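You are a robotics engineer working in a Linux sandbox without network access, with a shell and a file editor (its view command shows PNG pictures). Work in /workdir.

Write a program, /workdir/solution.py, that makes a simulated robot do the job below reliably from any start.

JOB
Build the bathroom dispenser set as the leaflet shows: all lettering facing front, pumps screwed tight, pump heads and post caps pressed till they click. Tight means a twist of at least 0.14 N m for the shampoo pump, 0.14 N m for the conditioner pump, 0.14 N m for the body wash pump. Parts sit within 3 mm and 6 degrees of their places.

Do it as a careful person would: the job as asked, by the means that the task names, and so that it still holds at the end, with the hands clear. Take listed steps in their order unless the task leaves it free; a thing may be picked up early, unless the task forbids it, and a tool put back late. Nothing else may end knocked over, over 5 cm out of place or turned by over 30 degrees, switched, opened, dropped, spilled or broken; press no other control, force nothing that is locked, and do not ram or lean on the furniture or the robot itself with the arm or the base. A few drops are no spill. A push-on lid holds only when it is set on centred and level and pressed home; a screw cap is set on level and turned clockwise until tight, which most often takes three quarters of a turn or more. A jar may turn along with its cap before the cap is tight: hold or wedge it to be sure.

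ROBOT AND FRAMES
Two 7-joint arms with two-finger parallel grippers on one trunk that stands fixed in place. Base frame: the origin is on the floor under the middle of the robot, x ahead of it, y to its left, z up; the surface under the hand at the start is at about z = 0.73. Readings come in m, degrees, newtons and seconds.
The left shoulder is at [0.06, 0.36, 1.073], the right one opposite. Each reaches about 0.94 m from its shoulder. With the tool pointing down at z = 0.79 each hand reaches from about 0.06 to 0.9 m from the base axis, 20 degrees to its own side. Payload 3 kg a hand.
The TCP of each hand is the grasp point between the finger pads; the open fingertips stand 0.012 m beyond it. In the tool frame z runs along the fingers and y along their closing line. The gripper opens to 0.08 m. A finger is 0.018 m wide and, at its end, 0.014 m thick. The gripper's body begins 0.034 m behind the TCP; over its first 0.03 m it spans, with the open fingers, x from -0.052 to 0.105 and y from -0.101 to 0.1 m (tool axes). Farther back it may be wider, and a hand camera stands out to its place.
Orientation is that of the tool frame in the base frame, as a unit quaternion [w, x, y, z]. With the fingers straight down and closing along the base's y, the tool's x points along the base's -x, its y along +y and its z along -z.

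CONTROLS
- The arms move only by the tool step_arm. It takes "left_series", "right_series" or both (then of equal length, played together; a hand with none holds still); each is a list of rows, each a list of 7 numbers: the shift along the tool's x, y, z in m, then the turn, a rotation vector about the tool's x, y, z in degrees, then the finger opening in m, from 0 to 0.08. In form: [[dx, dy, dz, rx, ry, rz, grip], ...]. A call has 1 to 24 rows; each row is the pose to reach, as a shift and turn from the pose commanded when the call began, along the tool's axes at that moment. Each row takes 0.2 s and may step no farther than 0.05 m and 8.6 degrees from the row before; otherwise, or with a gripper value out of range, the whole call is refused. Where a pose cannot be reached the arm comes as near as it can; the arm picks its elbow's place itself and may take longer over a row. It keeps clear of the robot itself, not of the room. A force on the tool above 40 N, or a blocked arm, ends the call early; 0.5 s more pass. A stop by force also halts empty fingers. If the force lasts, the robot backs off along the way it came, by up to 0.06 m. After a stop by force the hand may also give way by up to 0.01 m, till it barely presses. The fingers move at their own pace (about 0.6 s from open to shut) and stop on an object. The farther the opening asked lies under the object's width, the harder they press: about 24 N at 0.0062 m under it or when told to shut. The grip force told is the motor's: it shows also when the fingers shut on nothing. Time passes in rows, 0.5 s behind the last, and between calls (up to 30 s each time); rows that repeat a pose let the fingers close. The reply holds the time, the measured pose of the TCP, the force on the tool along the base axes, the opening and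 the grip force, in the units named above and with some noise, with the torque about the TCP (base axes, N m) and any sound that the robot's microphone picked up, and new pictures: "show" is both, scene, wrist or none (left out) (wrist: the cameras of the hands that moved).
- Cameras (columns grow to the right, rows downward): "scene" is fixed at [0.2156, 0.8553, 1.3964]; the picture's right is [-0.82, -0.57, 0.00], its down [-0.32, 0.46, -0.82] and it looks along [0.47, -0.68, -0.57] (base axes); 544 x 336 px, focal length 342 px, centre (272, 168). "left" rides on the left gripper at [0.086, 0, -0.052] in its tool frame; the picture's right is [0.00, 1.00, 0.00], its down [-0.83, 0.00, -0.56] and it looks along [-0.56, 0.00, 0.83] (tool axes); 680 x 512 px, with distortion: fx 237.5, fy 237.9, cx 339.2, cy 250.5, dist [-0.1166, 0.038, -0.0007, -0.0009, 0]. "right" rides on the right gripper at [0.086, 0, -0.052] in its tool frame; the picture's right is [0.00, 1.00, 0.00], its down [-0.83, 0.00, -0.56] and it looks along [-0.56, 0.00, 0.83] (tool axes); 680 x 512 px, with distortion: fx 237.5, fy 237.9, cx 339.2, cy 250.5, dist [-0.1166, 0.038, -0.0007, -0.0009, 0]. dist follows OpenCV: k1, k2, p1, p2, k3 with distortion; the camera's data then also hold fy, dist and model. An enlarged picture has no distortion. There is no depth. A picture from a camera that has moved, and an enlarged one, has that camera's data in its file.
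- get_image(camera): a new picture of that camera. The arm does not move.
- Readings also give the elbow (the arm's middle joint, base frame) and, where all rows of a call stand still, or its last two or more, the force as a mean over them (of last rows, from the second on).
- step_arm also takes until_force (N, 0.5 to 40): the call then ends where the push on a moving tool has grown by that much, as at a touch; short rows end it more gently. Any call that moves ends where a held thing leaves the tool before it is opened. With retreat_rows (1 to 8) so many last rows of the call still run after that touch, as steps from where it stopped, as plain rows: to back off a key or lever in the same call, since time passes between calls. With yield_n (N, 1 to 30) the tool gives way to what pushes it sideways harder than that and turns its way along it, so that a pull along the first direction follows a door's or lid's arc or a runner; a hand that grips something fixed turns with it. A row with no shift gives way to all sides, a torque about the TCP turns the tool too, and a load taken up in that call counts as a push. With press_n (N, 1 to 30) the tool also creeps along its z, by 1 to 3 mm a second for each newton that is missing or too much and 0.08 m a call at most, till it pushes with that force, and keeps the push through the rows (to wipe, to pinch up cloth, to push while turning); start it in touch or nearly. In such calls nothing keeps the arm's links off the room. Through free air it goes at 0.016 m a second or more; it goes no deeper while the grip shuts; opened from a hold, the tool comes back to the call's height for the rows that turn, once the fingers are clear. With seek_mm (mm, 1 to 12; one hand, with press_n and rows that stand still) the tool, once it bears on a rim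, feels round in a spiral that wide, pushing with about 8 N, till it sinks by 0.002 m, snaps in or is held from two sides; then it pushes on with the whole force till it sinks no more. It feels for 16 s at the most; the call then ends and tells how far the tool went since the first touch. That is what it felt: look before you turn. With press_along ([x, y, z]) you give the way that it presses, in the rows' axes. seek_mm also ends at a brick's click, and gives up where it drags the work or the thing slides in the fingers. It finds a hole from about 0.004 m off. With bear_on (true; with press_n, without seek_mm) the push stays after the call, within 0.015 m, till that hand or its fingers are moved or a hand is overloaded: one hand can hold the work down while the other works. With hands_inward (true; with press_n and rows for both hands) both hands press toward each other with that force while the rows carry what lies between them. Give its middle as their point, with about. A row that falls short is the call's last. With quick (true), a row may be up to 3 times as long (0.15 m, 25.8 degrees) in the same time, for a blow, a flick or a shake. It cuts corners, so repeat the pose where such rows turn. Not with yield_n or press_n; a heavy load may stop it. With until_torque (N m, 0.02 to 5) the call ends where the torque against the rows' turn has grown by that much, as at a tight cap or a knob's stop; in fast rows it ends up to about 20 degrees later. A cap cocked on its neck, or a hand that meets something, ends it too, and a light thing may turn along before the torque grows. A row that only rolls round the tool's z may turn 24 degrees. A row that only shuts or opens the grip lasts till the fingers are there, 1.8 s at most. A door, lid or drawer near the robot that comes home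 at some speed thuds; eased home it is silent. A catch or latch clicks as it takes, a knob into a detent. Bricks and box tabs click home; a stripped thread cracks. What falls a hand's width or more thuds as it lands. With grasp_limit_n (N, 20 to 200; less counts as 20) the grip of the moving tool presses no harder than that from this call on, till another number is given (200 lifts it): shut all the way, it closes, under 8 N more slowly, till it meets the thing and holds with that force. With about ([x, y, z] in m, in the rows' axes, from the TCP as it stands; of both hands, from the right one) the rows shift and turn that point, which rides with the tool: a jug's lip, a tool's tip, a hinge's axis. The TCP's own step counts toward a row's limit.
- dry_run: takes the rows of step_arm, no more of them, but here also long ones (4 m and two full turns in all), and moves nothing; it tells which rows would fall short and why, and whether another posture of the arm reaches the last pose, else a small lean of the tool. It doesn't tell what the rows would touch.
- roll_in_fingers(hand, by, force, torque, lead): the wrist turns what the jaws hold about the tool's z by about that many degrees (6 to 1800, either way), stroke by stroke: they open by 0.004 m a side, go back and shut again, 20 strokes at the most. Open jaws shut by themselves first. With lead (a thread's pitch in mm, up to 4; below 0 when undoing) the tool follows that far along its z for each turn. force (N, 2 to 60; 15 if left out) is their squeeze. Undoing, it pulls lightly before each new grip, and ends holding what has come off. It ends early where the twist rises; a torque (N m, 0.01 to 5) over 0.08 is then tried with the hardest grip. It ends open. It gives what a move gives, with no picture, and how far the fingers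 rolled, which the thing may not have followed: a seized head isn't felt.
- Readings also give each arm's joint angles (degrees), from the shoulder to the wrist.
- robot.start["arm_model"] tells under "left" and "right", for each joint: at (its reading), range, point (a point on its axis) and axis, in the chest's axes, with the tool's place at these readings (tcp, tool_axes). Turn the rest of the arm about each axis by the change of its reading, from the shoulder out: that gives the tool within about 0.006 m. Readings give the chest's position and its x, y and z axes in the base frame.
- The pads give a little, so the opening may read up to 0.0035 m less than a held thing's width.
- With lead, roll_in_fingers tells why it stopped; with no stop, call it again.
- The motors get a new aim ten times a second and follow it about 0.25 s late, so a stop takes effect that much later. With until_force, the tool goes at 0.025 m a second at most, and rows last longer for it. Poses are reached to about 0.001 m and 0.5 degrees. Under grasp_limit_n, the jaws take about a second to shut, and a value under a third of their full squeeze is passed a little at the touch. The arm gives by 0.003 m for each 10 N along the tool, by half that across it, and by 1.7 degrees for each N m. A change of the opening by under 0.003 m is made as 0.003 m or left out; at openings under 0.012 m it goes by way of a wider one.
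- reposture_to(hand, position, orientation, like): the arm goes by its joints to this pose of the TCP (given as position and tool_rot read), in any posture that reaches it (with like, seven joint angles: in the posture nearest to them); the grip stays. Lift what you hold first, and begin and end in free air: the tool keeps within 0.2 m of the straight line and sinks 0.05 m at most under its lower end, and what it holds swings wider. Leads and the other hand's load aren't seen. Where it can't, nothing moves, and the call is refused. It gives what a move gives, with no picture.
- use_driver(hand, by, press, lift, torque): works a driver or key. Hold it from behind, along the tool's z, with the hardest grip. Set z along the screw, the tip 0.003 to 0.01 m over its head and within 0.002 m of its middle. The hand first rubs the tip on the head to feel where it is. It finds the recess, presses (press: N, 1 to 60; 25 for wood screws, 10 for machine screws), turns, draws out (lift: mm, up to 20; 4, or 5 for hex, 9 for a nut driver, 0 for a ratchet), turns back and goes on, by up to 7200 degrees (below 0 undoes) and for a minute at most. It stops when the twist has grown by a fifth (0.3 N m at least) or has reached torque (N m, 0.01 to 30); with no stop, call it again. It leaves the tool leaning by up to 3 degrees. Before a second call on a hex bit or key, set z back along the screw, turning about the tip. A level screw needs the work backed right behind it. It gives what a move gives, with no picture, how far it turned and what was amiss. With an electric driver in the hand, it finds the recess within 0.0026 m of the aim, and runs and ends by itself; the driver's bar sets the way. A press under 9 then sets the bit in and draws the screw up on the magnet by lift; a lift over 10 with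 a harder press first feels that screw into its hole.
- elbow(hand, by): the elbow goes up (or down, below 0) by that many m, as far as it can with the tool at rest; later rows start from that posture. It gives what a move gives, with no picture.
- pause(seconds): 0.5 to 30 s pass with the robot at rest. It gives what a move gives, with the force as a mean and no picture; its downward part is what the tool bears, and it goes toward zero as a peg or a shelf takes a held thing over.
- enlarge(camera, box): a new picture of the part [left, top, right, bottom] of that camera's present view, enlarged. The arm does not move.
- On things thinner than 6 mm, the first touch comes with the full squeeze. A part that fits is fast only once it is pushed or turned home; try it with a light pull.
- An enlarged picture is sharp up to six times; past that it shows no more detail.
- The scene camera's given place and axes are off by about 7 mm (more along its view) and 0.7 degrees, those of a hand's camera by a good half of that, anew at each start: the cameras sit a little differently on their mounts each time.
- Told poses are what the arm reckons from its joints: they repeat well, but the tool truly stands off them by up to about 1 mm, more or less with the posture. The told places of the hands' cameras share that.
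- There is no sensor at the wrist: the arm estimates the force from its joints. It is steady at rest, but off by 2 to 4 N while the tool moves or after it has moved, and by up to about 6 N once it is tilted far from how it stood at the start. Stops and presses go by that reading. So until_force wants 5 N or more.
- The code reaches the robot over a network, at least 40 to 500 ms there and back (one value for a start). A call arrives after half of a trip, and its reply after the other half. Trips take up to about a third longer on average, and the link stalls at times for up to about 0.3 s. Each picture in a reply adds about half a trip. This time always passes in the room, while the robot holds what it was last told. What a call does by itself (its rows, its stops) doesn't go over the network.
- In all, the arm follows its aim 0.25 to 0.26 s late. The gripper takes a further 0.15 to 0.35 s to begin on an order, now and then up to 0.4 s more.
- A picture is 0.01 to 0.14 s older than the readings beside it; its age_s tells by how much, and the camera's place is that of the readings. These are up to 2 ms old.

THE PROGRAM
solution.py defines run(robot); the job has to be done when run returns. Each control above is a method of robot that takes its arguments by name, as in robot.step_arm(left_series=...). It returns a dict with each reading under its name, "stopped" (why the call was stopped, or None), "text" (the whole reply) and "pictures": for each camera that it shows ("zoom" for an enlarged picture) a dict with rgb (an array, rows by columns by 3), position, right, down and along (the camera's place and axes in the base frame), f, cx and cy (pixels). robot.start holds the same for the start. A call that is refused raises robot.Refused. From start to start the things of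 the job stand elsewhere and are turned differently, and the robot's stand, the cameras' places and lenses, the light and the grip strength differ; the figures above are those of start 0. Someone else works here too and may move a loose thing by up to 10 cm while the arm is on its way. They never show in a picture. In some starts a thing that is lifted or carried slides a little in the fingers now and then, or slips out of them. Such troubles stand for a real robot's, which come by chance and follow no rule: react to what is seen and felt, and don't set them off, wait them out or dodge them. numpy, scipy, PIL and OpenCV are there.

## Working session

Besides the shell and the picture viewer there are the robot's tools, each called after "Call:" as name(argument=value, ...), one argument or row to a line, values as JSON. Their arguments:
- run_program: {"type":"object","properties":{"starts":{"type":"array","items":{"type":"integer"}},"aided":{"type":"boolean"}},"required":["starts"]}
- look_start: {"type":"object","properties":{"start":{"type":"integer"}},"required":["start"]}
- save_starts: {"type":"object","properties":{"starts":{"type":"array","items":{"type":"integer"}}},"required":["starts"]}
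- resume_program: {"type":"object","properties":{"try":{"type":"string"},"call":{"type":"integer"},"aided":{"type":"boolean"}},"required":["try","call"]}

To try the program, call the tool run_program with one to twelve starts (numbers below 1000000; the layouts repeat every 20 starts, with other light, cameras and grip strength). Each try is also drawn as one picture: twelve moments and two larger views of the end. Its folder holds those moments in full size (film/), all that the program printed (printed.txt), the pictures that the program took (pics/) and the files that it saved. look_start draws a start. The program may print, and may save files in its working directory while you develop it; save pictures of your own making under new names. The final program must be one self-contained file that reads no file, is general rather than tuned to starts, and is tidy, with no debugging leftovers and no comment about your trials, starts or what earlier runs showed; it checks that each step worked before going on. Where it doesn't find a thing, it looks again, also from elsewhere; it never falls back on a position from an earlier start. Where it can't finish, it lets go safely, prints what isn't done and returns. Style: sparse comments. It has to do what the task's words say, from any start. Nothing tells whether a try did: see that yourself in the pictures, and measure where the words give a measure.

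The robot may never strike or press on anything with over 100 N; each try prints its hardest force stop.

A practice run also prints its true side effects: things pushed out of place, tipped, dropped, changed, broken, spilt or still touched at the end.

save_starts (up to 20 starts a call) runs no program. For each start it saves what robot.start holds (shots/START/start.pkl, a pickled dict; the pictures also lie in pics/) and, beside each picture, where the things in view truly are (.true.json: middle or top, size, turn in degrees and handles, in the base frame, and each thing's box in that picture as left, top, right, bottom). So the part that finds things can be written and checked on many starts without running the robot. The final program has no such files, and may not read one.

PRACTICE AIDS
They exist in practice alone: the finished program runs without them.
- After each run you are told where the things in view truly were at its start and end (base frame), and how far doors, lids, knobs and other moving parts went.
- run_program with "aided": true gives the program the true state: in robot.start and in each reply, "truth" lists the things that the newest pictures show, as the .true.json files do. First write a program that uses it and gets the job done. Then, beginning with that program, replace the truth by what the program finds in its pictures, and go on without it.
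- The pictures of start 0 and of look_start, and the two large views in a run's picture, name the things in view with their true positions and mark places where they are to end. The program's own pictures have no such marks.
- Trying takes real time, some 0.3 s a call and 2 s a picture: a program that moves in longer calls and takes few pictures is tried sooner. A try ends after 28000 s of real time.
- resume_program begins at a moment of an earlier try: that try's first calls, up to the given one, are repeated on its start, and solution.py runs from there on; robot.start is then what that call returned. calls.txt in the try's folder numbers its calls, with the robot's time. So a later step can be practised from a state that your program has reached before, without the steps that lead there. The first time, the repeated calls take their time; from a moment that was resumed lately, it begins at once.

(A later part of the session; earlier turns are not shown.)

```bash
cd /workdir/dev; cat p4_scene.py
```

```text
# ---------------------------------------------------------------- the things of the job

# Tints against the table's: log red/green, log blue/green, their tolerance, least and most log brightness.
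TABLE, DARK, LIGHT = (0, 0, 0.05, -0.8, 0.5), (0.125, -0.07, 0.06, -4, -0.25), (0.135, -0.1, 0.075, -0.5, 2)
GOLD, WOOD = (0.27, -0.65, 0.3, -2, 2), (0.36, -0.45, 0.14, -1.5, 1)
BROWN, GREEN = (0.62, -0.45, 0.24, -4, -0.3), (-0.14, -0.38, 0.13, -2, 0.3)
SILVER, GLARE = (0.125, -0.07, 0.08, -0.1, 2), (0.125, -0.07, 0.7)


@dataclasses.dataclass(eq=False)
class Grasp:
    dislike: float
    pose: np.ndarray
    width: float


def grasps(width, z, yaws=(0,), pitches=(0,), y=0.0, ahead=0.0, dislike=0.0):
    """Tool poses in a part's frame; ahead is away from the camera's side, and a pitch above zero raises the camera."""
    return [Grasp(dislike + abs(pitch) / 40, mm(0, y, z, yaw) @ mm(ahead, pitch=pitch) @ DOWN, width * MM)
            for pitch in pitches for yaw in yaws]


# A way to lie on the table: length, width and heights of a level area of the thing's colour,
# the thing's pose from under the middle of that area, and the doubt that it lies so.
Lie = collections.namedtuple('Lie', 'patch pose doubt', defaults=(np.eye(4), 0.0))


class Thing:
    """Lengths are in millimetres, angles in degrees; a symmetry of 0 means round."""
    lies = ()       # the ways it may lie on the table
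    outline = 360   # symmetry of its outline
    symmetry = 360  # symmetry that its place allows
    draw = 10.0     # lift that takes it clear of where it is kept
    low = False     # whether it is carried just over the table
    depth = 0.0     # how far it goes into its place
    rim = None      # the last part of that way, which is a close fit, if not all of it
    snug = 0.0      # this near to where it rests it is past the rim
    proud = 0.0     # how far over its place it rests till it is pressed or screwed
    drop = 0.0      # how far over its place it is let go
    aside = 0.0     # how far it is held aside so as not to hide the stand
    face = None     # its lettering: half width, y, lowest and highest z
    slots = ()      # where it keeps parts

    def __init__(self, name, colour, goal=None, host=None):
        self.name, self.colour, self.goal, self.host = name, colour, goal, host
        self.pose, self.rack, self.fronts, self.tries = None, None, [0], collections.Counter()
        self.seated = self.done = False

    def solid(self):
        return self.shape, self.pose

    def is_at(self, T):
        return self.pose is not None and any(
            apart(self.pose, P)[0] < 5 * MM and apart(self.pose, P)[1] < 12 for P in twins(T, self.outline))


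class Stand(Thing):
    shape, lies, draw, low = STAND, [Lie((240, 100, 5))], 15.0, True
    grasps = (grasps(57.6, 32, (0, 180), (15, 22), y=16.3) + grasps(57.6, 32, (0, 180), y=16.3, ahead=24, dislike=1.0)
              + grasps(57.6, 32, (0, 180), y=16.3, ahead=38, dislike=1.5))


class Bottle(Thing):
    shape, outline, face = BOTTLE, 90, (10, -24, 46, 78)
    draw, low, depth, snug, aside = 24.0, True, 23.0, 11.0, 70.0
    lies = [Lie((46, 46, 70, 17)), Lie((92, 44, 44, 20), mm(-48, 0, 24, pitch=90), 0.2)]
    grasps = (grasps(23.1, 110, (0, 180)) + grasps(23.1, 110, (90, 270, 45, 135, 225, 315), dislike=0.1)
              + grasps(23.1, 112, range(0, 360, 30), (-15, 15, -30, 30))
              + grasps(48, 74, range(0, 360, 90), (45, 35, 55), ahead=10, dislike=0.5)
              + grasps(48, 74, range(0, 360, 90), (-45, -35, -55), ahead=-10, dislike=0.5))


class Bar(Thing):
    shape, outline, symmetry, depth, snug, drop, aside = BAR, 180, 180, 25.5, 12.0, 4.0, 110.0
    lies = [Lie((240, 40, 17), mm(z=12)), Lie((240, 40, 5), doubt=0.05)]
    grasps = grasps(40, 7) + grasps(40, 9, pitches=(-15, 15)) + grasps(40, 13.3, dislike=0.5)


class Cap(Thing):
    shape, lies, outline, symmetry, depth, snug, proud = CAP, [Lie((16, 16, 5))], 0, 0, 11.5, 5.0, 1.5
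    grasps = grasps(18, 16) + grasps(18, 17, (0, 10), (-10, 10, -20, 20, -30, 35), dislike=0.3)


class Pump(Thing):
    shape, outline, symmetry, draw, depth, rim, snug, proud = PUMP, 0, 0, 100.0, 97.0, 13.0, 3.5, 6.0
    grasps = grasps(31, 15)


class Head(Thing):
    shape, lies, depth, snug, proud = HEAD, [Lie((22, 22, 17))], 10.5, 2.0, 6.5
    grasps = (grasps(24, 17, (90,)) + grasps(24, 17, (62, 118, 270, 242, 298), dislike=0.15)
              + grasps(47.8, 17, (0, 180), (0, -20, 20), y=-11.9, dislike=0.5)
              + grasps(24, 18, (90, 270, 62, 118, 242, 298), (-10, 10, -20, 20, -30, 35), dislike=0.3))


class Plate(Thing):
    shape, outline, draw, depth, snug, face = PLATE, 180, 25.0, 7.3, 3.6, (18, -2, 12, 24)
    grasps = [Grasp(abs(pitch + 26) / 20, mm(0, 0, 23.3, 90, pitch) @ mm(z=12) @ DOWN, 50 * MM) for pitch in (-26, -23, -30)]


class PumpRack(Thing):
    shape, lies, outline = PUMP_RACK, [Lie((190, 44, 5, 96))], 180
    slots = [mm(58.3 * k, 0, 100) for k in (-1, 0, 1)]
    tops = np.array([(11 * np.cos(a), 11 * np.sin(a), 16) for a in np.arange(0, 6.2, 0.2)]) * MM


class PlateRack(Thing):
    shape, lies, outline = PLATE_RACK, [Lie((230, 34, 5))], 180
    slots = [mm(82 * k, 0, 4) for k in (-1, 0, 1)]
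    tops = np.array([(x, 0, 27) for x in range(-20, 21, 2)]) * MM


class BarRest(Thing):
    shape = BAR_REST


def turns(period, step):
    return np.arange(0, period, step) if period else [0]


def twins(T, symmetry):
    """The poses that are the same as T to a thing of this symmetry."""
    return [T @ mm(yaw=a) for a in range(0, 360, symmetry or 20)]


# ---------------------------------------------------------------- finding them

def tint(rgb):
    log = np.log(rgb + 6.0)
    return np.stack([log[..., 0] - log[..., 1], log[..., 2] - log[..., 1], log.mean(-1)], -1)


def tints(view, P):
    rgb = sample(view.tone(), view.project(P))
    return np.where(rgb.min(-1, keepdims=True) > 242, GLARE, tint(rgb) - view.lens.table)


def is_colour(t, colour):
    a, b, tolerance, low, high = colour
    return (np.hypot(t[..., 0] - a, t[..., 1] - b) < tolerance) & (t[..., 2] > low) & (t[..., 2] < high)


def table_tint(views, level):
    """The tint of the table, the bluest large surface ahead of the robot."""
    P = np.array([(x, y, level) for x in np.arange(0.45, 0.85, 0.01) for y in np.arange(-0.4, 0.4, 0.01)])
    t = np.concatenate([tint(sample(v.tone(), v.project(P[v.shows(P)]))) for v in views])
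    blue = t[:, 1] - t[:, 0]
    return np.median(t[np.abs(blue - np.percentile(blue, 85)) < 0.05], 0)


def nearest(views, point, count=3):
    showing = [view for view in views if view.shows(point[None], 25)[0]]
    return sorted(showing, key=lambda view: np.linalg.norm(view.eye() - point))[:count]


def face_points(face, T):
    half, y, low, high = face
    return apply(T, np.array([[(x, y, z) for x in np.arange(-half, half + 1)] for z in np.arange(low, high + 1)]) * MM)


def faces(eye, face, T, others):
    """How squarely the face shows from eye; 0 where it is hidden."""
    P = face_points(face, T)[::4, ::4].reshape(-1, 3)
    if any(shape.hides(apply(inv(O), P), apply(inv(O), eye)).any() for shape, O in others):
        return 0.0
    return max(0.0, unit(eye - P.mean(0)) @ -T[:3, 1])


def lettering(view, face, T):
    """Contrast of fine detail on the face."""
    tone = np.log(sample(view.tone(), view.project(face_points(face, T))).mean(-1) + 14)
    return (ndimage.gaussian_filter(tone, 0.8) - ndimage.gaussian_filter(tone, 2.5))[3:-3, 3:-3].std()


class Plan:
    """The table from above, cell by cell, as the survey pictures show it."""
    CELL, CORNER, SIZE = 3 * MM, np.array([0.22, -0.75]), (300, 510)

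    def __init__(self, views, level):
        self.views, self.level, self._layers, self.known = views, level, {}, []
        self.cells = np.stack(np.meshgrid(*map(np.arange, self.SIZE), indexing='ij'), -1) * self.CELL + self.CORNER
        self.unexplained = [np.ones(v.size[::-1], np.uint8) for v in views]
        self.open = np.ones(self.SIZE, bool)

    def inside(self, T, length, width):
        Q = (self.cells - T[:2, 3]) @ rot(EZ * np.radians(yaw_of(T)))[:2, :2]
        return (np.abs(Q) < np.array([length, width]) * MM / 2).all(-1)

    def explain(self, shape, T):
        """Leaves the pixels of a known thing out of later searches."""
        self.known.append((shape, T))
        for view, mask in zip(self.views, self.unexplained):
            for hull in shape.hulls:
                P = apply(T, hull + 2.5 * MM * np.sign(hull - hull.mean(0)))
                if apply(inv(view.pose()), P)[:, 2].min() > 0.02:
                    cv2.fillConvexPoly(mask, cv2.convexHull(np.int32(view.project(P).round())), 0)

    def share(self, height, colour, other=False):
        """For each cell, the share of the views that show the colour (or any other) at this height over it."""
        if height not in self._layers:
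            P = np.c_[self.cells.reshape(-1, 2), np.full(np.prod(self.SIZE), self.level + height * MM)]
            seen = [(v, np.nonzero(v.shows(P, hand=False))[0]) for v in self.views]
            self._layers[height] = [(i, np.int32(v.project(P[i]).round()), tints(v, P[i])) for v, i in seen]
        votes, count = np.zeros((2, np.prod(self.SIZE)), np.float32)
        for (i, uv, t), mask in zip(self._layers[height], self.unexplained):
            free = mask[uv[:, 1], uv[:, 0]]
            votes[i] += free * (is_colour(t, colour) != other)
            count[i] += free
        return (votes / np.maximum(count, 1.2)).reshape(self.SIZE)

    def peaks(self, image, template, radius, yaws, keep):
        """Where template(x, y) fits the image best: (score, x, y, yaw)."""
        ticks = np.arange(-int(radius * MM / self.CELL), int(radius * MM / self.CELL) + 1) * self.CELL / MM
        u, v = np.meshgrid(ticks, ticks, indexing='ij')
        scores = []
        for a in np.radians(yaws):
            kernel = np.float32(template(u * np.cos(a) + v * np.sin(a), v * np.cos(a) - u * np.sin(a)))
            scores.append(cv2.filter2D(np.float32(image), -1, kernel / kernel[kernel > 0].sum()))
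        best, turn = np.max(scores, 0), np.argmax(scores, 0)
        found = []
        while len(found) < keep and best.max() > 0.25:
            i = np.unravel_index(best.argmax(), best.shape)
            found.append((best[i], *(self.cells[i] / MM), yaws[turn[i]]))
            best[np.linalg.norm(self.cells - self.cells[i], axis=-1) < 1.5 * radius * MM] = 0
        return found

    def find_table(self):
        """The middle of the table's top and its size."""
        blobs, _ = ndimage.label(ndimage.binary_opening(self.share(0, TABLE) > 0.2, iterations=3))
        top = self.cells[blobs == 1 + np.bincount(blobs.ravel())[1:].argmax()]
        middle, size, angle = cv2.minAreaRect((top / MM).astype(np.float32))
        return mm(*middle, self.level / MM, wrap(angle, 90)), np.array(size if abs(wrap(angle, 180)) < 45 else size[::-1])

    def find_leaflet(self):
        """The foot of the leaflet, by the piece of the table that it covers, or None."""
        def template(x, y):
            inner, outer = (abs(x) < 210) & (y > 0) & (y < 130), (abs(x) < 235) & (y > -25) & (y < 130)
            return inner - 1.5 * (outer & ~inner)

        covered = (self.share(0, TABLE) <= 0.2) & self.open
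        for score, x, y, yaw in self.peaks(covered, template, 270, np.arange(-110, -69), 1):
            if score > 0.6:
                return mm(x, y, self.level / MM, yaw)
        return None

    def find(self, thing):
        """The thing's pose by its colour and outline, or None."""
        best = (1.0, None)
        for (length, width, *heights), lying, doubt in thing.lies:
            image = self.open * self.share(heights[0], thing.colour)
            for height in heights:
                image *= self.share(height, TABLE, other=True) ** 2
            long, period = length > width, thing.outline if tilt_of(lying) < 45 else 360

            def template(x, y):
                return (np.maximum(abs(x / length), abs(y / width)) if long else np.hypot(x, y) / length) < 0.5

            for score, x, y, yaw in self.peaks(image, template, 0.6 * length, turns(180 * long, 4), 7):
                swing = 6 if length > 100 else 12
                yaws = [yaw + a + d * swing / 3 for a in turns(period, 180) for d in range(-3, 4)] if long else turns(period, 9)
                poses = [mm(x, y, self.level / MM, a) @ lying for a in yaws]
                views = nearest(self.views, poses[0][:3, 3])
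                if views and score - doubt + 0.9 > best[0]:
                    T = search(thing.shape, poses, views, 6 + length / 16, 2, self.known)[0][1]
                    T, share = fit(thing.shape, T, views, reach=(3, 2, 1.5), others=self.known)
                    note('cand', thing, T, score, share, doubt)
                    best = max(best, (score + share - doubt, T), key=lambda pair: pair[0])
        return best[1]

    def find_in(self, rack):
        """Poses and tints of what stands in a rack's slots, fronts taken to face the robot."""
        T = min(twins(rack.pose, 180), key=lambda T: -T[0, 1])
        poses = [T @ slot for slot in rack.slots]
        return [(P, np.median(np.concatenate([tints(v, apply(P, rack.tops)) for v in nearest(self.views, P[:3, 3])]), 0))
                for P in poses]
```

```bash
cd /workdir/dev; cat p5_bench.py
```

```text
# ---------------------------------------------------------------- the bench: what is where, and how to get there

CLOSE = (2, 1.5, 1, 0.7, 0.5)


class Bench:
    ROOM = 20 * MM

    def __init__(self, robot):
        self.robot, self.level = robot, 0.73
        self.arms = [Arm(robot, 'right'), Arm(robot, 'left')]
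        self.stand = Stand('stand', DARK)
        names, xs = ('shampoo', 'conditioner', 'body wash'), (-PITCH, 0, PITCH)
        self.bottles = [Bottle(f'{n} bottle', c, mm(x, POCKET_Y, SEAT))
                        for n, c, x in zip(names, (BROWN, GREEN, LIGHT), xs)]
        self.bar = Bar('lock bar', LIGHT, mm(0, POCKET_Y, POST_TOP))
        self.caps = [Cap(f'{n} post cap', DARK, mm(x, POCKET_Y, CAP_SEAT))
                     for n, x in (('left', -POST_X), ('right', POST_X))]
        self.pumps = [Pump(f'{n} pump', c, mm(x, POCKET_Y, PUMP_SEAT), host)
                      for n, c, x, host in zip(names, (GOLD, DARK, SILVER), xs, self.bottles)]
        self.heads = [Head(f'{n} pump head', c, mm(x, POCKET_Y, HEAD_SEAT), host)
                      for n, c, x, host in zip(names, (GOLD, DARK, SILVER), xs, self.pumps)]
        self.plates = [Plate(f'{n} name plate', c, mm(x, SLOT_Y, SEAT))
                       for n, c, x in zip(names, (BROWN, GREEN, LIGHT), xs)]
        self.plates[1].drop = 5.7
        self.pump_rack, self.plate_rack = PumpRack('pump rack', WOOD), PlateRack('plate rack', WOOD)
        self.bar_rest = BarRest('rest', WOOD)
        self.parts = [*self.bottles, self.bar, *self.caps, *self.pumps, *self.heads, *self.plates[::2], self.plates[1]]
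        self.things = [self.pump_rack, self.stand, *self.bottles, self.plate_rack, self.bar, *self.heads, *self.caps,
                       *self.pumps, *self.plates, self.bar_rest]
        self.table = self.table_size = self.leaflet = None
        self.fixtures, self.views, self.surveys, self.stale = [], [], 0, True

    # ---- room

    def solids(self, *but):
        held = [arm.load for arm in self.arms]
        return self.fixtures + [t.solid() for t in self.things if t.pose is not None and t not in (*but, *held)]

    def gaps(self, balls, T, solids, most=ROOM):
        return np.array([shape.gap(balls, inv(O) @ T, most) for shape, O in solids])

    def is_free(self, arm, T, gap):
        return arm.slack(T) > 0 and self.gaps(arm.balls(), T, self.solids()).min() > gap

    def on_table(self, P, margin):
        return (np.abs(apply(inv(self.table), P))[..., :2] < self.table_size * MM / 2 - margin).all()

    def move_stand(self, T):
        """Notes a new pose of the stand and of what is on it."""
        for part in self.parts:
            if part.seated:
                part.pose = T @ inv(self.stand.pose) @ part.pose
        self.stand.pose = T

    def ceiling(self):
        """A height over all loose things, wherever they may have been moved."""
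        tops = [apply(T, shape.corners())[:, 2].max() for shape, T in self.solids()[len(self.fixtures):]]
        return max([self.level + 0.14] + tops) + 0.012

    def route(self, arm, start, goal, balls, solids, floor, care=0.7):
        """The lowest way from start to goal that keeps clear and crosses above floor, as poses to pass, or None.
        The last three are its way down from that height. Near the ends it keeps the share care of their clearance."""
        ends = [(care * self.gaps(balls, T, solids, 0.03) - 1.5 * MM, T[:2, 3]) for T in (start, goal)]
        widening = 0.2 * care * (np.arange(len(solids)) > 0)

        def clear(T):
            needs = [gaps + widening * np.linalg.norm(T[:2, 3] - place) for gaps, place in ends]
            return (self.gaps(balls, T, solids) >= np.minimum(np.minimum(*needs), 0.75 * self.ROOM)).all()

        def above_floor(T):
            return raised(T, max(0, floor - apply(T, balls[:, :3])[:, 2].min()))

        for lift, out in itertools.product(np.arange(0, 0.3, 0.02), (0, 0.08)):
            a, d = start @ frame(-EZ * out), goal @ frame(-EZ * out)
            b, c = (raised(T, max(above_floor(a)[2, 3], above_floor(d)[2, 3]) + lift - T[2, 3]) for T in (a, d))
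            middle, across = (b + c)[:3, 3] / 2, unit(np.cross(EZ, (c - b)[:3, 3]))
            pivots = [c[:3, 3], b[:3, 3], middle - 0.05 * EX] if apart(b, c)[1] > 20 else []
            if arm.load and not floor and not out:
                pivots += [p for p in middle + np.outer((0.09, -0.09, 0.18, -0.18), across) if self.on_table(p, 0.07)]
            for turn in [[]] + [[frame(p, b[:3, :3]), frame(p, c[:3, :3])] for p in pivots]:
                vias = [arm.within_reach(T) for T in (a, b, *turn, c, above_floor(d), d)] + [goal]
                path = [T for p, q in zip([start] + vias, vias) for T in arm.line(p, q, 0.02, eased=False)]
                if all(arm.slack(T) > 0 for T in turn) and all(clear(T) for T in path[::-4] + path):
                    return vias
        return None

    def move(self, arm, goal, low=False):
        """Goes to goal over the top of all loose things, or low between them, and feels its way down."""
        floor, step = (0.0, 0.025) if low else (self.ceiling(), 0.045)
        routes = (self.route(arm, arm.aim, goal, arm.balls(), self.solids(), floor, care) for care in (0.7, 0.35, 0.1))
        vias = next(filter(None, routes), None)
        if vias is None:
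            raise Trouble(f'no clear way for the {arm.side} arm')
        if vias[-3][2, 3] - goal[2, 3] < 0.01:
            return arm.go(*vias, step=step)
        arm.go(*vias[:-2], step=step)
        if arm.feel(*vias[-2:], step=0.012, force=10):
            raise Trouble(f'the {arm.side} hand met something on its way down')

    def clearing(self, arm, T):
        """A pose over T where the arm has room to change its posture."""
        lift = self.ceiling() + 0.07 - apply(T, arm.balls()[:, :3])[:, 2].min()
        return arm.within_reach(raised(T, max(lift, 0)), 0.3)

    def come_out(self, arm):
        """Leaves a cramped place, away from the shoulder first, and brings the elbow back."""
        if arm.elbow_out:
            outward = arm.within_reach(raised(arm.aim, 0.02), 0.32)
            if self.is_free(arm, outward, 0.008):
                self.move(arm, outward, low=True)
            self.move(arm, self.clearing(arm, arm.aim))
            arm.unwind()

    def park(self, arm):
        if not arm.parked():
            self.come_out(arm)
            self.move(arm, arm.home)
            arm.unwind()

    def travel(self, arm, goal, low=False, then=None):
        """Parks the other arm and goes to goal, with the elbow swung out if the pose that comes then needs it."""
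        self.park(next(other for other in self.arms if other is not arm))
        self.come_out(arm)
        if then is not None and arm.cramped(then):
            self.move(arm, self.clearing(arm, goal))
            arm.reposture(arm.aim, ELBOW_OUT)
        self.move(arm, goal, low)

    def viewpoints(self, arm, point, distance, off):
        """Free poses from which the hand's camera sees the point."""
        poses = [arm.within_reach(arm.facing(point, distance, yaw, 0, off)) for yaw in range(0, 360, 15)]
        return [T for T in poses if arm.would_see(T, point) and self.is_free(arm, T, 0.75 * self.ROOM)]

    # ---- surveying

    def survey(self):
        """Pictures of the table from each hand, from other places than the last time."""
        stops = (500, 450), (720, 420), (720, 140), (500, 110), (420, 290)
        dx, dy, yaw = ((0, 0, 0), (-40, 50, 20), (-20, -50, -20))[self.surveys % 3]
        self.views, self.surveys = [], self.surveys + 1
        for arm in self.arms:
            arm.opening = 0.08
            for x, y in stops:
                self.travel(arm, arm.within_reach(mm(x + dx, arm.sign * (y + dy), 1090, arm.sign * yaw) @ DOWN))
                arm.unwind()
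                self.views.append(arm.look(box=[120, 0, 560, 330]))
            if arm.fingers is None:
                arm.lens.table = table_tint(self.views[-len(stops):], self.level)
                arm.sight_fingers()

    def look_round(self):
        """Surveys the table, up to three times while something is missing, and notes where each thing is."""
        for _ in range(3):
            self.survey()
            if all(arm.calibrated for arm in self.arms):
                self.find_stand()
            else:
                self.take_stock([self.pump_rack, self.stand])
                if self.stand.pose is None:
                    raise Trouble('the stand was not found')
                for arm in self.arms[::-1]:
                    self.calibrate(arm)
            self.take_stock([t for t in self.things if t.lies and not t.seated and t is not self.stand])
            if all(t.pose is not None for t in self.things if t.lies):
                break
        self.stale = False

    def find_stand(self):
        """Finds the stand, with what is on it, in the survey pictures."""
        whole, T = Shape(3).include(STAND, ZERO), self.stand.pose
        for part in self.parts:
            if part.seated:
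                whole.include(part.shape, part.goal[:3, 3])
        if T is None:
            T = self.plan([]).find(self.stand)
            if T is None:
                raise Trouble('the stand was not found')
        views, best = nearest(self.views, T[:3, 3], 4), (T, 0.0)
        for span, turns_tried, step in ((8, (-4, -2, 0, 2, 4), 2), (115, range(-60, 61, 4), 4)):
            guesses = [T @ mm(yaw=a + back) for a in turns_tried for back in (0, 180)[:1 + (self.stand.pose is None)]]
            fits = [fit(whole, G, views, reach=(4, 3, 2, 1.5)) for _, G in search(whole, guesses, views, span, step, keep=3)]
            best = max(best, *fits, key=lambda pair: pair[1])
            note('found', self.stand, *best)
            if best[1] > 0.75:
                break
        if best[1] < 0.55:
            if not any(part.seated for part in self.parts):
                self.stand.pose = None
            raise Trouble('the stand was not found')
        self.move_stand(best[0])

    def plan(self, sought):
        """The plan of the table's open part, less the things that are not sought."""
        plan = Plan(self.views, self.level)
        if self.table is None:
            self.table, self.table_size = plan.find_table()
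        plan.open = plan.inside(self.table @ mm(-35), *(self.table_size - (76, 6)))
        if self.leaflet is None:
            self.leaflet = plan.find_leaflet()
        if self.leaflet is not None:
            plan.open &= ~plan.inside(self.leaflet @ mm(0, 150), 432, 308)
        self.furnish()
        for solid in self.solids(*sought)[1:]:
            plan.explain(*solid)
        return plan

    def take_stock(self, things):
        """Finds these things in the survey pictures."""
        plan, moved = self.plan(things), []
        for thing in things:
            T = plan.find(thing)
            if T is not None and not thing.is_at(T):
                note('found', thing, T)
                moved += [thing, *self.note_move(plan, thing, T)]
            for item in (thing, *self.kept_in(thing)):
                if item.pose is not None:
                    plan.explain(*item.solid())
        for thing in moved:
            if thing.face:
                thing.fronts = list(range(0, 360, thing.outline))
                for view in self.views:
                    self.read_faces(thing, view)

    def furnish(self):
        """The table's top, which runs on into its neighbours, the wall behind it and the leaflet."""
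        length, width = self.table_size
        self.table[2, 3] = self.level
        self.fixtures = [(Shape(1000).box(0, 0, -40, 0, length, 3 * width), self.table),
                         (Shape(1000).box(length / 2 + 50, 0, 0, 900, 100, 3 * width), self.table)]
        if self.leaflet is not None:
            self.fixtures.append((LEAFLET, self.leaflet @ LEAFLET_LEAN))

    def kept_in(self, rack):
        return [part for part in self.parts if part.rack is rack and part.pose is not None]

    def note_move(self, plan, thing, T):
        """Notes the thing's pose and that of what comes with it. Returns the parts that are new."""
        old, thing.pose = thing.pose, T
        if thing is self.bar and self.bar_rest.pose is None:
            self.bar_rest.pose = raised(T, self.level - T[2, 3])
        if not thing.slots:
            return []
        if old is not None:
            thing.pose = min(twins(T, 180), key=lambda P: apart(P, old)[1])
            for part in self.kept_in(thing):
                part.pose = thing.pose @ inv(old) @ part.pose
            return []
        found, pumps = plan.find_in(thing), thing is self.pump_rack
        first = found.pop(np.argmax([t[0] - t[1] if pumps else t[0] for _, t in found]))
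        found.sort(key=lambda pair: pair[1][2 if pumps else 0])
        for part, (P, _) in zip(self.pumps if pumps else self.plates, [first] + found):
            part.pose, part.rack = P, thing
        return self.kept_in(thing)

    def calibrate(self, arm):
        """Works out how the hand's camera sits, from its fingers and three sides of the stand."""
        middle = apply(self.stand.pose, 0.03 * EZ)
        poses = self.viewpoints(arm, middle, 0.27, 15)
        views = []
        for roll in (-45, 45, 120):
            self.travel(arm, min(poses, key=lambda T: abs(arm.roll(T) - arm.sign * roll)))
            arm.unwind()
            views.append(arm.look(apply(self.stand.pose, STAND.corners(0.005))))
        T = search(STAND, [self.stand.pose @ mm(yaw=a + d) for a in (0, 180) for d in (-2, 0, 2)], views, 8, 2)[0][1]
        sight = Sight(STAND, T, views, (1, 1, 0.003, 0, 0, 1))
        refine([arm.fingers, sight], (4, 4, 3, 3, 2, 2, 1.5, 1, 0.7), arm.lens)
        sight.views = views + [v for v in self.views if v.lens is arm.lens]
        refine([arm.fingers, sight], (2, 1.5, 1.2, 0.8, 0.6, 0.5), arm.lens)
        note(f'calibrated {arm.side}', self.stand, sight.pose, sight.share, np.round(arm.lens.error * 1000, 1))
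        if sight.share < 0.4:
            raise Trouble('the stand does not look as expected')
        self.stand.pose, self.level, arm.calibrated = sight.pose, sight.pose[2, 3], True

    # ---- looking closely

    def sight(self, arm, thing, spread, spans, enough, least):
        """The thing's pose in a close picture, sought ever wider till enough of its outline shows, and the picture."""
        others, best = self.solids(thing)[1:], (None, 0.0, None)
        if arm.load:
            others.append((arm.load.shape, arm.pose @ arm.held))
        spread = np.array(spread) * (1, 1, 1, 1, 1, bool(thing.outline))
        for span in spans:
            T, view = thing.pose, arm.look(apply(thing.pose, thing.shape.corners((span + 2) * MM)))
            if span:
                step = min(3, 0.17 / thing.shape.bounds[1][0])
                count = round((7 + span / 4) / step) if thing.outline else 0
                guesses = [spun(T, k * step) for k in range(-count, count + 1)]
                T = search(thing.shape, guesses, [view], span, 1 + span / 40, others)[0][1]
            T, share = fit(thing.shape, T, [view], spread, CLOSE, others)
            note('sight', thing, T, share)
            if share > best[1] + 0.03:
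                best = T, share, view
            if best[1] > enough:
                break
        if best[1] < least:
            raise Trouble(f'the {thing.name} is not where it was')
        return best[::2]

    def locate(self, arm, thing):
        """Looks whether the thing is where it was, and notes its exact pose. Returns the picture."""
        thing.pose, view = self.sight(arm, thing, (1, 1, 4e-4, 0, 0, 1), (8, 24), 0.68, 0.42)
        return view

    def read_faces(self, thing, view):
        """Rules out blank faces as the thing's front; once one is left, turns the pose to it."""
        others = self.solids(thing)[1:]
        for yaw in list(thing.fronts):
            T = thing.pose @ mm(yaw=yaw)
            quality = faces(view.eye(), thing.face, T, others) * view.scale(T[:3, 3])
            if len(thing.fronts) > 1 and quality > 330 and view.shows(face_points(thing.face, T).reshape(-1, 3)).all():
                contrast = lettering(view, thing.face, T)
                note('face', thing, T, contrast, quality)
                if contrast > 0.035:
                    thing.fronts = [yaw]
                elif contrast < 0.018:
                    thing.fronts.remove(yaw)
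        if len(thing.fronts) == 1:
            thing.pose, thing.fronts = thing.pose @ mm(yaw=thing.fronts[0]), [0]

    def find_front(self, thing):
        """Looks round the thing till its lettered face is known."""
        been = []
        while len(thing.fronts) > 1:
            middle, others = apply(thing.pose, EZ * MM * np.mean(thing.face[2:])), self.solids(thing)[1:]

            def worth(option):
                arm, T = option
                seen = [faces(arm.eye(T), thing.face, thing.pose @ mm(yaw=yaw), others) for yaw in thing.fronts]
                return np.minimum(seen, 0.35).sum() - abs(arm.roll(T)) / 1e4 - apart(arm.aim, T)[0] / 20

            options = [(arm, T) for arm in self.arms for distance in (0.2, 0.28)
                       for T in self.viewpoints(arm, middle, distance, -10) if all(apart(T, B)[1] > 20 for B in been)]
            if not options or len(been) > 4:
                raise Trouble(f'the lettering of the {thing.name} was not seen')
            arm, T = max(options, key=worth)
            been.append(T)
            arm.opening = 0.08
            self.travel(arm, T)
            self.read_faces(thing, self.locate(arm, thing))
```

```bash
cd /workdir/dev; cat p6_plan.py; cat hook.py x10.py b.sh build.sh
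```

```text
# ---------------------------------------------------------------- planning

OPEN_TO_TAKE, OPEN_TO_LEAVE = 12 * MM, 8 * MM
Way = collections.namedtuple('Way', 'cost arm grasp start goal')


class Planner(Bench):
    def awkwardness(self, arm, part, T, grasp, lift, play, solids):
        """How near taking or leaving the part at T comes to a limit or a solid; infinite if it can't be done."""
        tool = T @ grasp.pose
        lifted = raised(tool, lift * MM)
        slack = min(arm.slack(tool), arm.slack(lifted))
        if slack < 0:
            return np.inf
        hand, gaps, hover = hand_skin(round(grasp.width + play, 3)), np.inf, arm.hover(tool)
        solids = [solid for solid in solids if not (part.drop and solid[0] is part.shape)] + [(part.shape, T)]
        for P in (tool, (tool + hover) / 2, hover, lifted):
            gaps = np.minimum(gaps, self.gaps(hand, P, solids, 5 * MM))
            if gaps.min() < 0.3 * MM:
                return np.inf
        return (np.maximum(1 - gaps / (4 * MM), 0) ** 2).sum() + 1.5 * max(1 - slack, 0) ** 2 + arm.cramped(tool)

    def easiest(self, arm, part, T, grasp, lift, play, solids):
        """The least awkward of the poses that are the same as T to the part, with its awkwardness."""
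        best, facing = (np.inf, T), 0.0 if part.symmetry else wrap(yaw_of(self.stand.pose) + 90)
        for P in sorted(twins(T, part.symmetry), key=lambda P: abs(wrap(closing_yaw(P @ grasp.pose) - facing))):
            best = min(best, (self.awkwardness(arm, part, P, grasp, lift, play, solids), P), key=lambda pair: pair[0])
            if best[0] < 0.1:
                break
        return best

    def choose(self, part, start, goal, solids=None, enough=0.0):
        """The best way to bring the part from start to goal with one grasp."""
        solids = solids or self.solids(part)
        best = Way(np.inf, None, None, start, goal)
        arms = sorted(self.arms, key=lambda arm: arm.stretch(start @ DOWN))
        for grasp, arm in itertools.product(part.grasps, arms):
            dislike = grasp.dislike + 0.4 * part.tries[arm, grasp]
            if dislike + 0.05 < best.cost > enough:
                take, P = self.easiest(arm, part, start, grasp, part.draw, OPEN_TO_TAKE, solids)
                if dislike + take + 0.05 < best.cost:
                    leave, Q = self.easiest(arm, part, goal, grasp, part.depth + 12, OPEN_TO_LEAVE, solids)
                    best = min(best, Way(dislike + take + leave, arm, grasp, P, Q), key=lambda way: way.cost)
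        return best

    def small_parts(self, but):
        return [t for t in self.caps + self.heads if t is not but and t.pose is not None and not t.seated]

    def in_the_way(self, part):
        """The small parts to be set aside so that the hand gets at this one."""
        cost, small = self.choose(part, part.pose, part.pose, enough=2).cost, self.small_parts(part)
        way = self.choose(part, part.pose, part.pose, self.solids(part, *small), enough=0.5)
        if way.cost + 2.5 >= cost:
            return []
        alone, *beside = [self.awkwardness(way.arm, part, way.start, way.grasp, part.draw, OPEN_TO_TAKE, solids)
                          for solids in [[]] + [[t.solid()] for t in small]]
        return [t for t, awkward in zip(small, beside) if awkward > alone + 0.3]

    def place_of(self, part, stand=None):
        """Where the part is to be let go."""
        T = (self.stand.pose if stand is None else stand) @ part.goal
        if part.host and part.host.seated:
            T[:2, 3] = part.host.pose[:2, 3]
        return raised(T, part.drop * MM)

    def rehearse(self, stand):
        """How awkward the whole job would be with the stand at this pose."""
        poses = {thing: thing.pose for thing in self.things if thing.pose is not None} | {self.stand: stand}
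        total = 0.0
        for part in self.parts:
            goal = self.place_of(part, stand)
            start = poses.pop(part, goal)
            solids = self.fixtures + [(thing.shape, T) for thing, T in poses.items()]
            cost = np.inf
            for T in twins(start, part.outline) if part.face else [start]:
                if cost > 0.7:
                    cost = min(cost, self.choose(part, T, goal, solids, enough=0.7).cost)
            if cost > 2 and part.lies:
                solids = self.fixtures + [(thing.shape, T) for thing, T in poses.items() if thing not in self.small_parts(part)]
                cost = min(cost, 2 + sum(self.choose(part, T, T, solids, enough=0.7).cost for T in (start, goal)))
            total, poses[part] = total + np.clip(cost - 0.7, 0, 10), stand @ part.goal
        return total

    def free_spots(self, thing, poses, margin):
        """How far the thing's footprint would be from all else at each pose; zero off the table."""
        others = [t for t in self.things if t is not thing and t.pose is not None]
        P = np.concatenate([apply(t.pose, t.shape.table[::3, :3]) for t in others])
        radii = np.concatenate([t.shape.table[::3, 12] for t in others])
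        if self.leaflet is not None:
            foot = apply(self.leaflet, np.arange(-0.21, 0.211, 0.01)[:, None] * EX)
            P, radii = np.concatenate([P, foot]), np.concatenate([radii, np.full(len(foot), 0.01)])
        middle, half = thing.shape.bounds
        room = []
        for T in poses:
            beyond = np.maximum(np.abs(apply(inv(T), P) - middle) - half, 0)[:, :2]
            room.append(self.on_table(apply(T, thing.shape.corners()), margin) * (np.linalg.norm(beyond, axis=1) - radii).min())
        return np.array(room)

    def carrying_cost(self, T):
        """How awkward it is to bring the stand to T, and how high it has to be lifted for that."""
        way = self.choose(self.stand, self.stand.pose, T, enough=0.8)
        if way.arm is None:
            return np.inf
        start, goal = (raised(P @ way.grasp.pose, self.stand.draw * MM) for P in (way.start, way.goal))
        balls = loaded_hand(way.grasp.width, STAND, inv(way.grasp.pose))
        vias = self.route(way.arm, start, goal, balls, self.solids(self.stand), 0.0)
        return np.inf if vias is None else way.cost + (max(P[2, 3] for P in vias) - start[2, 3]) * (30 + abs(way.grasp.pose[0, 3]) * 1e4)

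    def spot_for_stand(self):
        """The cost of the best pose in which the stand faces the robot and both hands can work on it, and that pose."""
        here = self.stand.pose
        poses = [here] + [mm(x, y, self.level / MM, yaw) for x in range(440, 701, 20) for y in range(-160, 161, 20)
                          for yaw in range(-150, -29, 10)]
        room = self.free_spots(self.stand, poses, 0.02)
        costs = np.array([(wrap(yaw_of(T) + 90) / 50) ** 2 + ((T[0, 3] - 0.52) / 0.13) ** 2 + (T[1, 3] / 0.15) ** 2
                          + 2 * apart(T, here)[0] for T in poses]) + 3 * np.maximum(1 - room / 0.05, 0) ** 2
        costs[1:][room[1:] < 0.012] = np.inf
        costs[0] -= 1.0
        best, tried = (np.inf, here), []
        for k in np.argsort(costs):
            T = poses[k]
            if costs[k] + 0.5 >= best[0] or len(tried) > (11 if best[0] < 10 else 24):
                break
            if all(apart(T, O)[0] > 0.035 or apart(T, O)[1] > 15 for O in tried):
                tried.append(T)
                cost = costs[k] + (self.carrying_cost(T) if k else 0.0)
                if cost + 0.3 < best[0]:
                    total = self.rehearse(T)
                    note('spot', self.stand, T, costs[k], room[k], cost - costs[k], total)
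                    best = min(best, (cost + total, T), key=lambda pair: pair[0])
        return best

    def bottles_in_the_way(self):
        """The bottles to be set aside so that the stand can be turned, and the stand's spot."""
        poses = {bottle: bottle.pose for bottle in self.bottles if bottle.pose is not None}
        cost, spot = self.spot_for_stand()
        near = sorted(poses, key=lambda bottle: apart(bottle.pose, self.stand.pose)[0])
        aside = []
        for count, bottle in enumerate(near, 1):
            if cost < 4 or apart(bottle.pose, self.stand.pose)[0] > 0.25:
                break
            bottle.pose = None
            without = self.spot_for_stand()
            if without[0] + 1.5 * (count - len(aside)) < cost:
                (cost, spot), aside = without, near[:count]
        for bottle, T in poses.items():
            bottle.pose = T
        return aside, spot

    def stopover(self, part, goal, away_from=()):
        """A free pose on the table by which the part can get to goal."""
        def reached(A, B):
            return any(max(arm.stretch(T @ part.grasps[0].pose) for T in (A, B)) < reach for arm in self.arms)

        reach = max(0.69, *(min(arm.stretch(T @ part.grasps[0].pose) for arm in self.arms) + 0.001 for T in (part.pose, goal)))
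        spots = [mm(x, y, self.level / MM) for x in range(400, 781, 20) for y in range(-420, 481, 30)]
        spots = [T for T in spots if reached(part.pose, T) and reached(T, goal) and all(apart(T, O)[0] > 0.21 for O in away_from)]
        room = self.free_spots(part, spots, 0.03)
        costs = [apart(T, part.pose)[0] + 2 * max(T[0, 3] - 0.62, 0) + 8 * max(0.06 - r, 0) for T, r in zip(spots, room)]
        solids, best = self.solids(part), (np.inf, None)
        for k in [k for k in np.argsort(costs) if room[k] > 0.02][:15]:
            for yaw in turns(part.symmetry, 30):
                T = spots[k] @ mm(yaw=yaw)
                cost = self.choose(part, T, goal, solids, enough=0.3).cost
                if cost < best[0]:
                    cost += self.choose(part, part.pose, T, solids, enough=0.3).cost
                    best = min(best, (cost, T), key=lambda pair: pair[0])
            if best[0] < 1.5:
                break
        if best[1] is None:
            raise Trouble(f'no way was found to bring the {part.name} to its place')
        return best[1]

# ---- dev hooks
import pickle, time, os
_n=[0]; _calls=[0]; TAG=['']; TRUTH={}; ROBOT=[None]; T0=time.process_time()
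_look=Arm.look
def _look2(self,*a,**k):
    v=_look(self,*a,**k); _n[0]+=1
    v.name=f'v{_n[0]:03d}'
    pickle.dump(dict(pic=dict(v.pic_raw,rgb=None),tcp=v.tool[:3,3],opening=v.opening,mount=self.lens.mount,error=self.lens.error.copy(),table=self.lens.table,side=self.side,tag=TAG[0],call=_calls[0],joints=self.joints),open(v.name+'.pkl','wb'))
    return v
Arm.look=_look2
_vi=View.__init__
def _vi2(self,pic,*a,**k):
    _vi(self,pic,*a,**k); self.pic_raw={k:v for k,v in pic.items() if k!='rgb'}
View.__init__=_vi2
class Spy:
    def __init__(s,r): s.r=r; s.start=r.start; s.Refused=r.Refused; s.t=0; s.took(r.start); ROBOT[0]=s
    def took(s,r):
        s.t=r.get('time_s',s.t)
        if r.get('truth'):
            new=r['truth']; s.seen=new
            tcps=[np.array(r[k+'_position']) for k in('left','right') if k+'_position' in r]
            s.tcps=tcps or s.__dict__.get('tcps',[])
            for k,t in enumerate(new):
                key=t['name']+str(sum(q['name']==t['name'] for q in new[:k])) if t['name']!='post cap' or sum(q['name']=='post cap' for q in new)==2 else None
                old=TRUTH.get(key); TRUTH[key]=t; t['far']=min([np.linalg.norm(p-t['centre']) for p in s.tcps]+[1])>.075
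                if key and old and t['far'] and old['far']:
                    d=np.linalg.norm(np.array(t['centre'])-old['centre'])
                    if d>0.004 or abs(wrap(t['yaw']-old['yaw']))>6 or abs(t['tilt']-old['tilt'])>6: print(f"MOVED t{s.t:.0f} {t['name']} by {d*1000:.0f} {old['centre']} y{old['yaw']} -> {t['centre']} y{t['yaw']} tilt {t['tilt']}")
    def __getattr__(s,n):
        f=getattr(s.r,n)
        def g(**k):
            r=f(**k); _calls[0]+=1; s.took(r)
            extra={a:b for a,b in r.items() if a not in('text','pictures','truth','time_s','stopped') and not a.startswith(('left_','right_','chest')) and 'joints allow' not in a}
            extra={a:b for a,b in extra.items() if not a.startswith('stopped')}
            if n!='enlarge' and (r.get('stopped') or extra or n not in('step_arm','pause')): print(f'      #{_calls[0]} {n}',{a:b for a,b in k.items() if 'series' not in a and n!='reposture_to'},'stopped:',str(r.get('stopped')).split('; the commanded')[0].replace('the force on the tool changed by as much as was asked','touch'),extra)
            return r
        return g
def show(T): return f"({T[0,3]*1000:.1f} {T[1,3]*1000:.1f} {T[2,3]*1000:.1f} y{yaw_of(T):.1f} t{tilt_of(T):.1f})"
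def true_of(thing,T):
    name={'stand':'dispenser stand'}.get(thing.name,'post cap' if 'cap' in thing.name else thing.name)
    c=[t for t in ROBOT[0].__dict__.get('seen',[]) if t['name']==name]
    if not c: return ''
    m=apply(T,thing.shape.bounds[0]*(1,1,1)); t=min(c,key=lambda t:np.linalg.norm(np.array(t['centre'])-m))
    if name.endswith('head'): m=apply(T,np.array([0,-.0119,.0102]))
    d=(m-t['centre'])*1000
    return f" | err {d[0]:.1f} {d[1]:.1f} {d[2]:.1f} y{wrap(yaw_of(T)-t['yaw'],thing.outline or 1e-6):.1f} truetilt {t['tilt']}"
def note(what,thing=None,T=None,*more):
    if what=='HOLD':
        names={id(v):k for k,v in globals().items() if isinstance(v,Shape)}
        return pickle.dump(dict(name=thing.name,T=T,others=[(names[id(s)],O) for s,O in more[1] if id(s) in names],truth=ROBOT[0].__dict__.get('seen')),open(f'hold_{_n[0]}.pkl','wb'))
    print(f'  #{_calls[0]} v{_n[0]} t{ROBOT[0].t:.0f} c{time.process_time()-T0:.0f}',what,thing.name if thing else '',show(T) if T is not None else '',*[f'{m:.3f}' if isinstance(m,(float,np.floating)) else m for m in more],true_of(thing,T) if T is not None and what in('sight','found') or what.startswith('cal') else '',flush=True)
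def save_state(J,tag):
    S=dict(things={t.name:(t.pose,t.done,t.fronts,t.rack and t.rack.name,t.seated) for t in J.things},top={k:getattr(J,k) for k in('table','table_size','leaflet','level')},
      arms=[({k:v for k,v in a.__dict__.items() if k not in('robot','reply','lens','fingers','load','source','lost')},a.lens.__dict__,a.load and a.load.name) for a in J.arms],call=_calls[0])
    pickle.dump(S,open(f'state_{_calls[0]}.pkl','wb')); print(f'== state {_calls[0]} {tag}')
def load_state(robot,path):
    S=pickle.load(open(path,'rb')); arms=[]
    for d,l,load in S['arms']:
        a=Arm.__new__(Arm); a.__dict__.update(d); a.robot=robot; a.lens=Lens(l['mount']); a.lens.__dict__.update(l); a.fingers=True; a.calibrated=True; a.source=a.lost=None; a.elbow_out=d.get('elbow_out',False); a.home=mm(430,a.sign*540,1090)@DOWN; a.sounds=''; a.load=load; arms.append(a)
    it=iter(arms); init=Arm.__init__; new=Arm.__new__
    G=globals(); real=G['Arm']; G['Arm']=lambda r,s:next(it)
    J=Job(robot); G['Arm']=real
    for t in J.things:
        t.pose,t.done,t.fronts,*r=S['things'][t.name]; t.seated=r[1] if len(r)>1 else t.done; t.rack=next((q for q in J.things if r and q.name==r[0]),None)
    for a in arms: a.load=next((t for t in J.things if t.name==a.load),None)
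    J.__dict__.update(S['top']); J.furnish(); J.stale=False; J.surveys=1; _calls[0]=S['call']
    return J
_install=Job.install
def _install2(self,part):
    save_state(self,'before '+part.name); return _install(self,part)
Job.install=_install2
import builtins
_log=open('log.txt','w')
def print(*a,**k):
    builtins.print(*a,file=_log,flush=True)
    if str(a[0]).startswith(('Trouble','GAVE','NOT','MOVED','Not','Done')): builtins.print(f'#{_calls[0]}',*[str(x)[:150] for x in a])
def run(robot):
    robot=Spy(robot)
    J=robot.job=load_state(robot,RESUME) if RESUME else Job(robot)
    try: J.assemble() if RESUME else J.build()
    except (Trouble,robot.Refused) as t: print('GAVE UP',t); save_state(J,'gave up')
    J.finish()
    print('NOT PLACED',[p.name for p in J.parts if not p.done])
#!/bin/bash
# dev build; optional: run-prefix call [main file]
cd /workdir/dev
if [ -n "$1" ]; then echo "RESUME='$(ls -d /workdir/runs/$1*|head -1)/state_$2.pkl'" > _r.py; else echo "RESUME=None" > _r.py; fi
./build.sh hook.py _r.py ${3:-x10.py}
#!/bin/bash
# usage: build.sh [extra files...]   (no extras = production)
cd /workdir/dev
cat p[0-9]*_*.py "$@" > ../solution.py
python3 -m pyflakes ../solution.py 2>/dev/null | head
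python3 -c "import ast;ast.parse(open('/workdir/solution.py').read())" && wc -l ../solution.py
```

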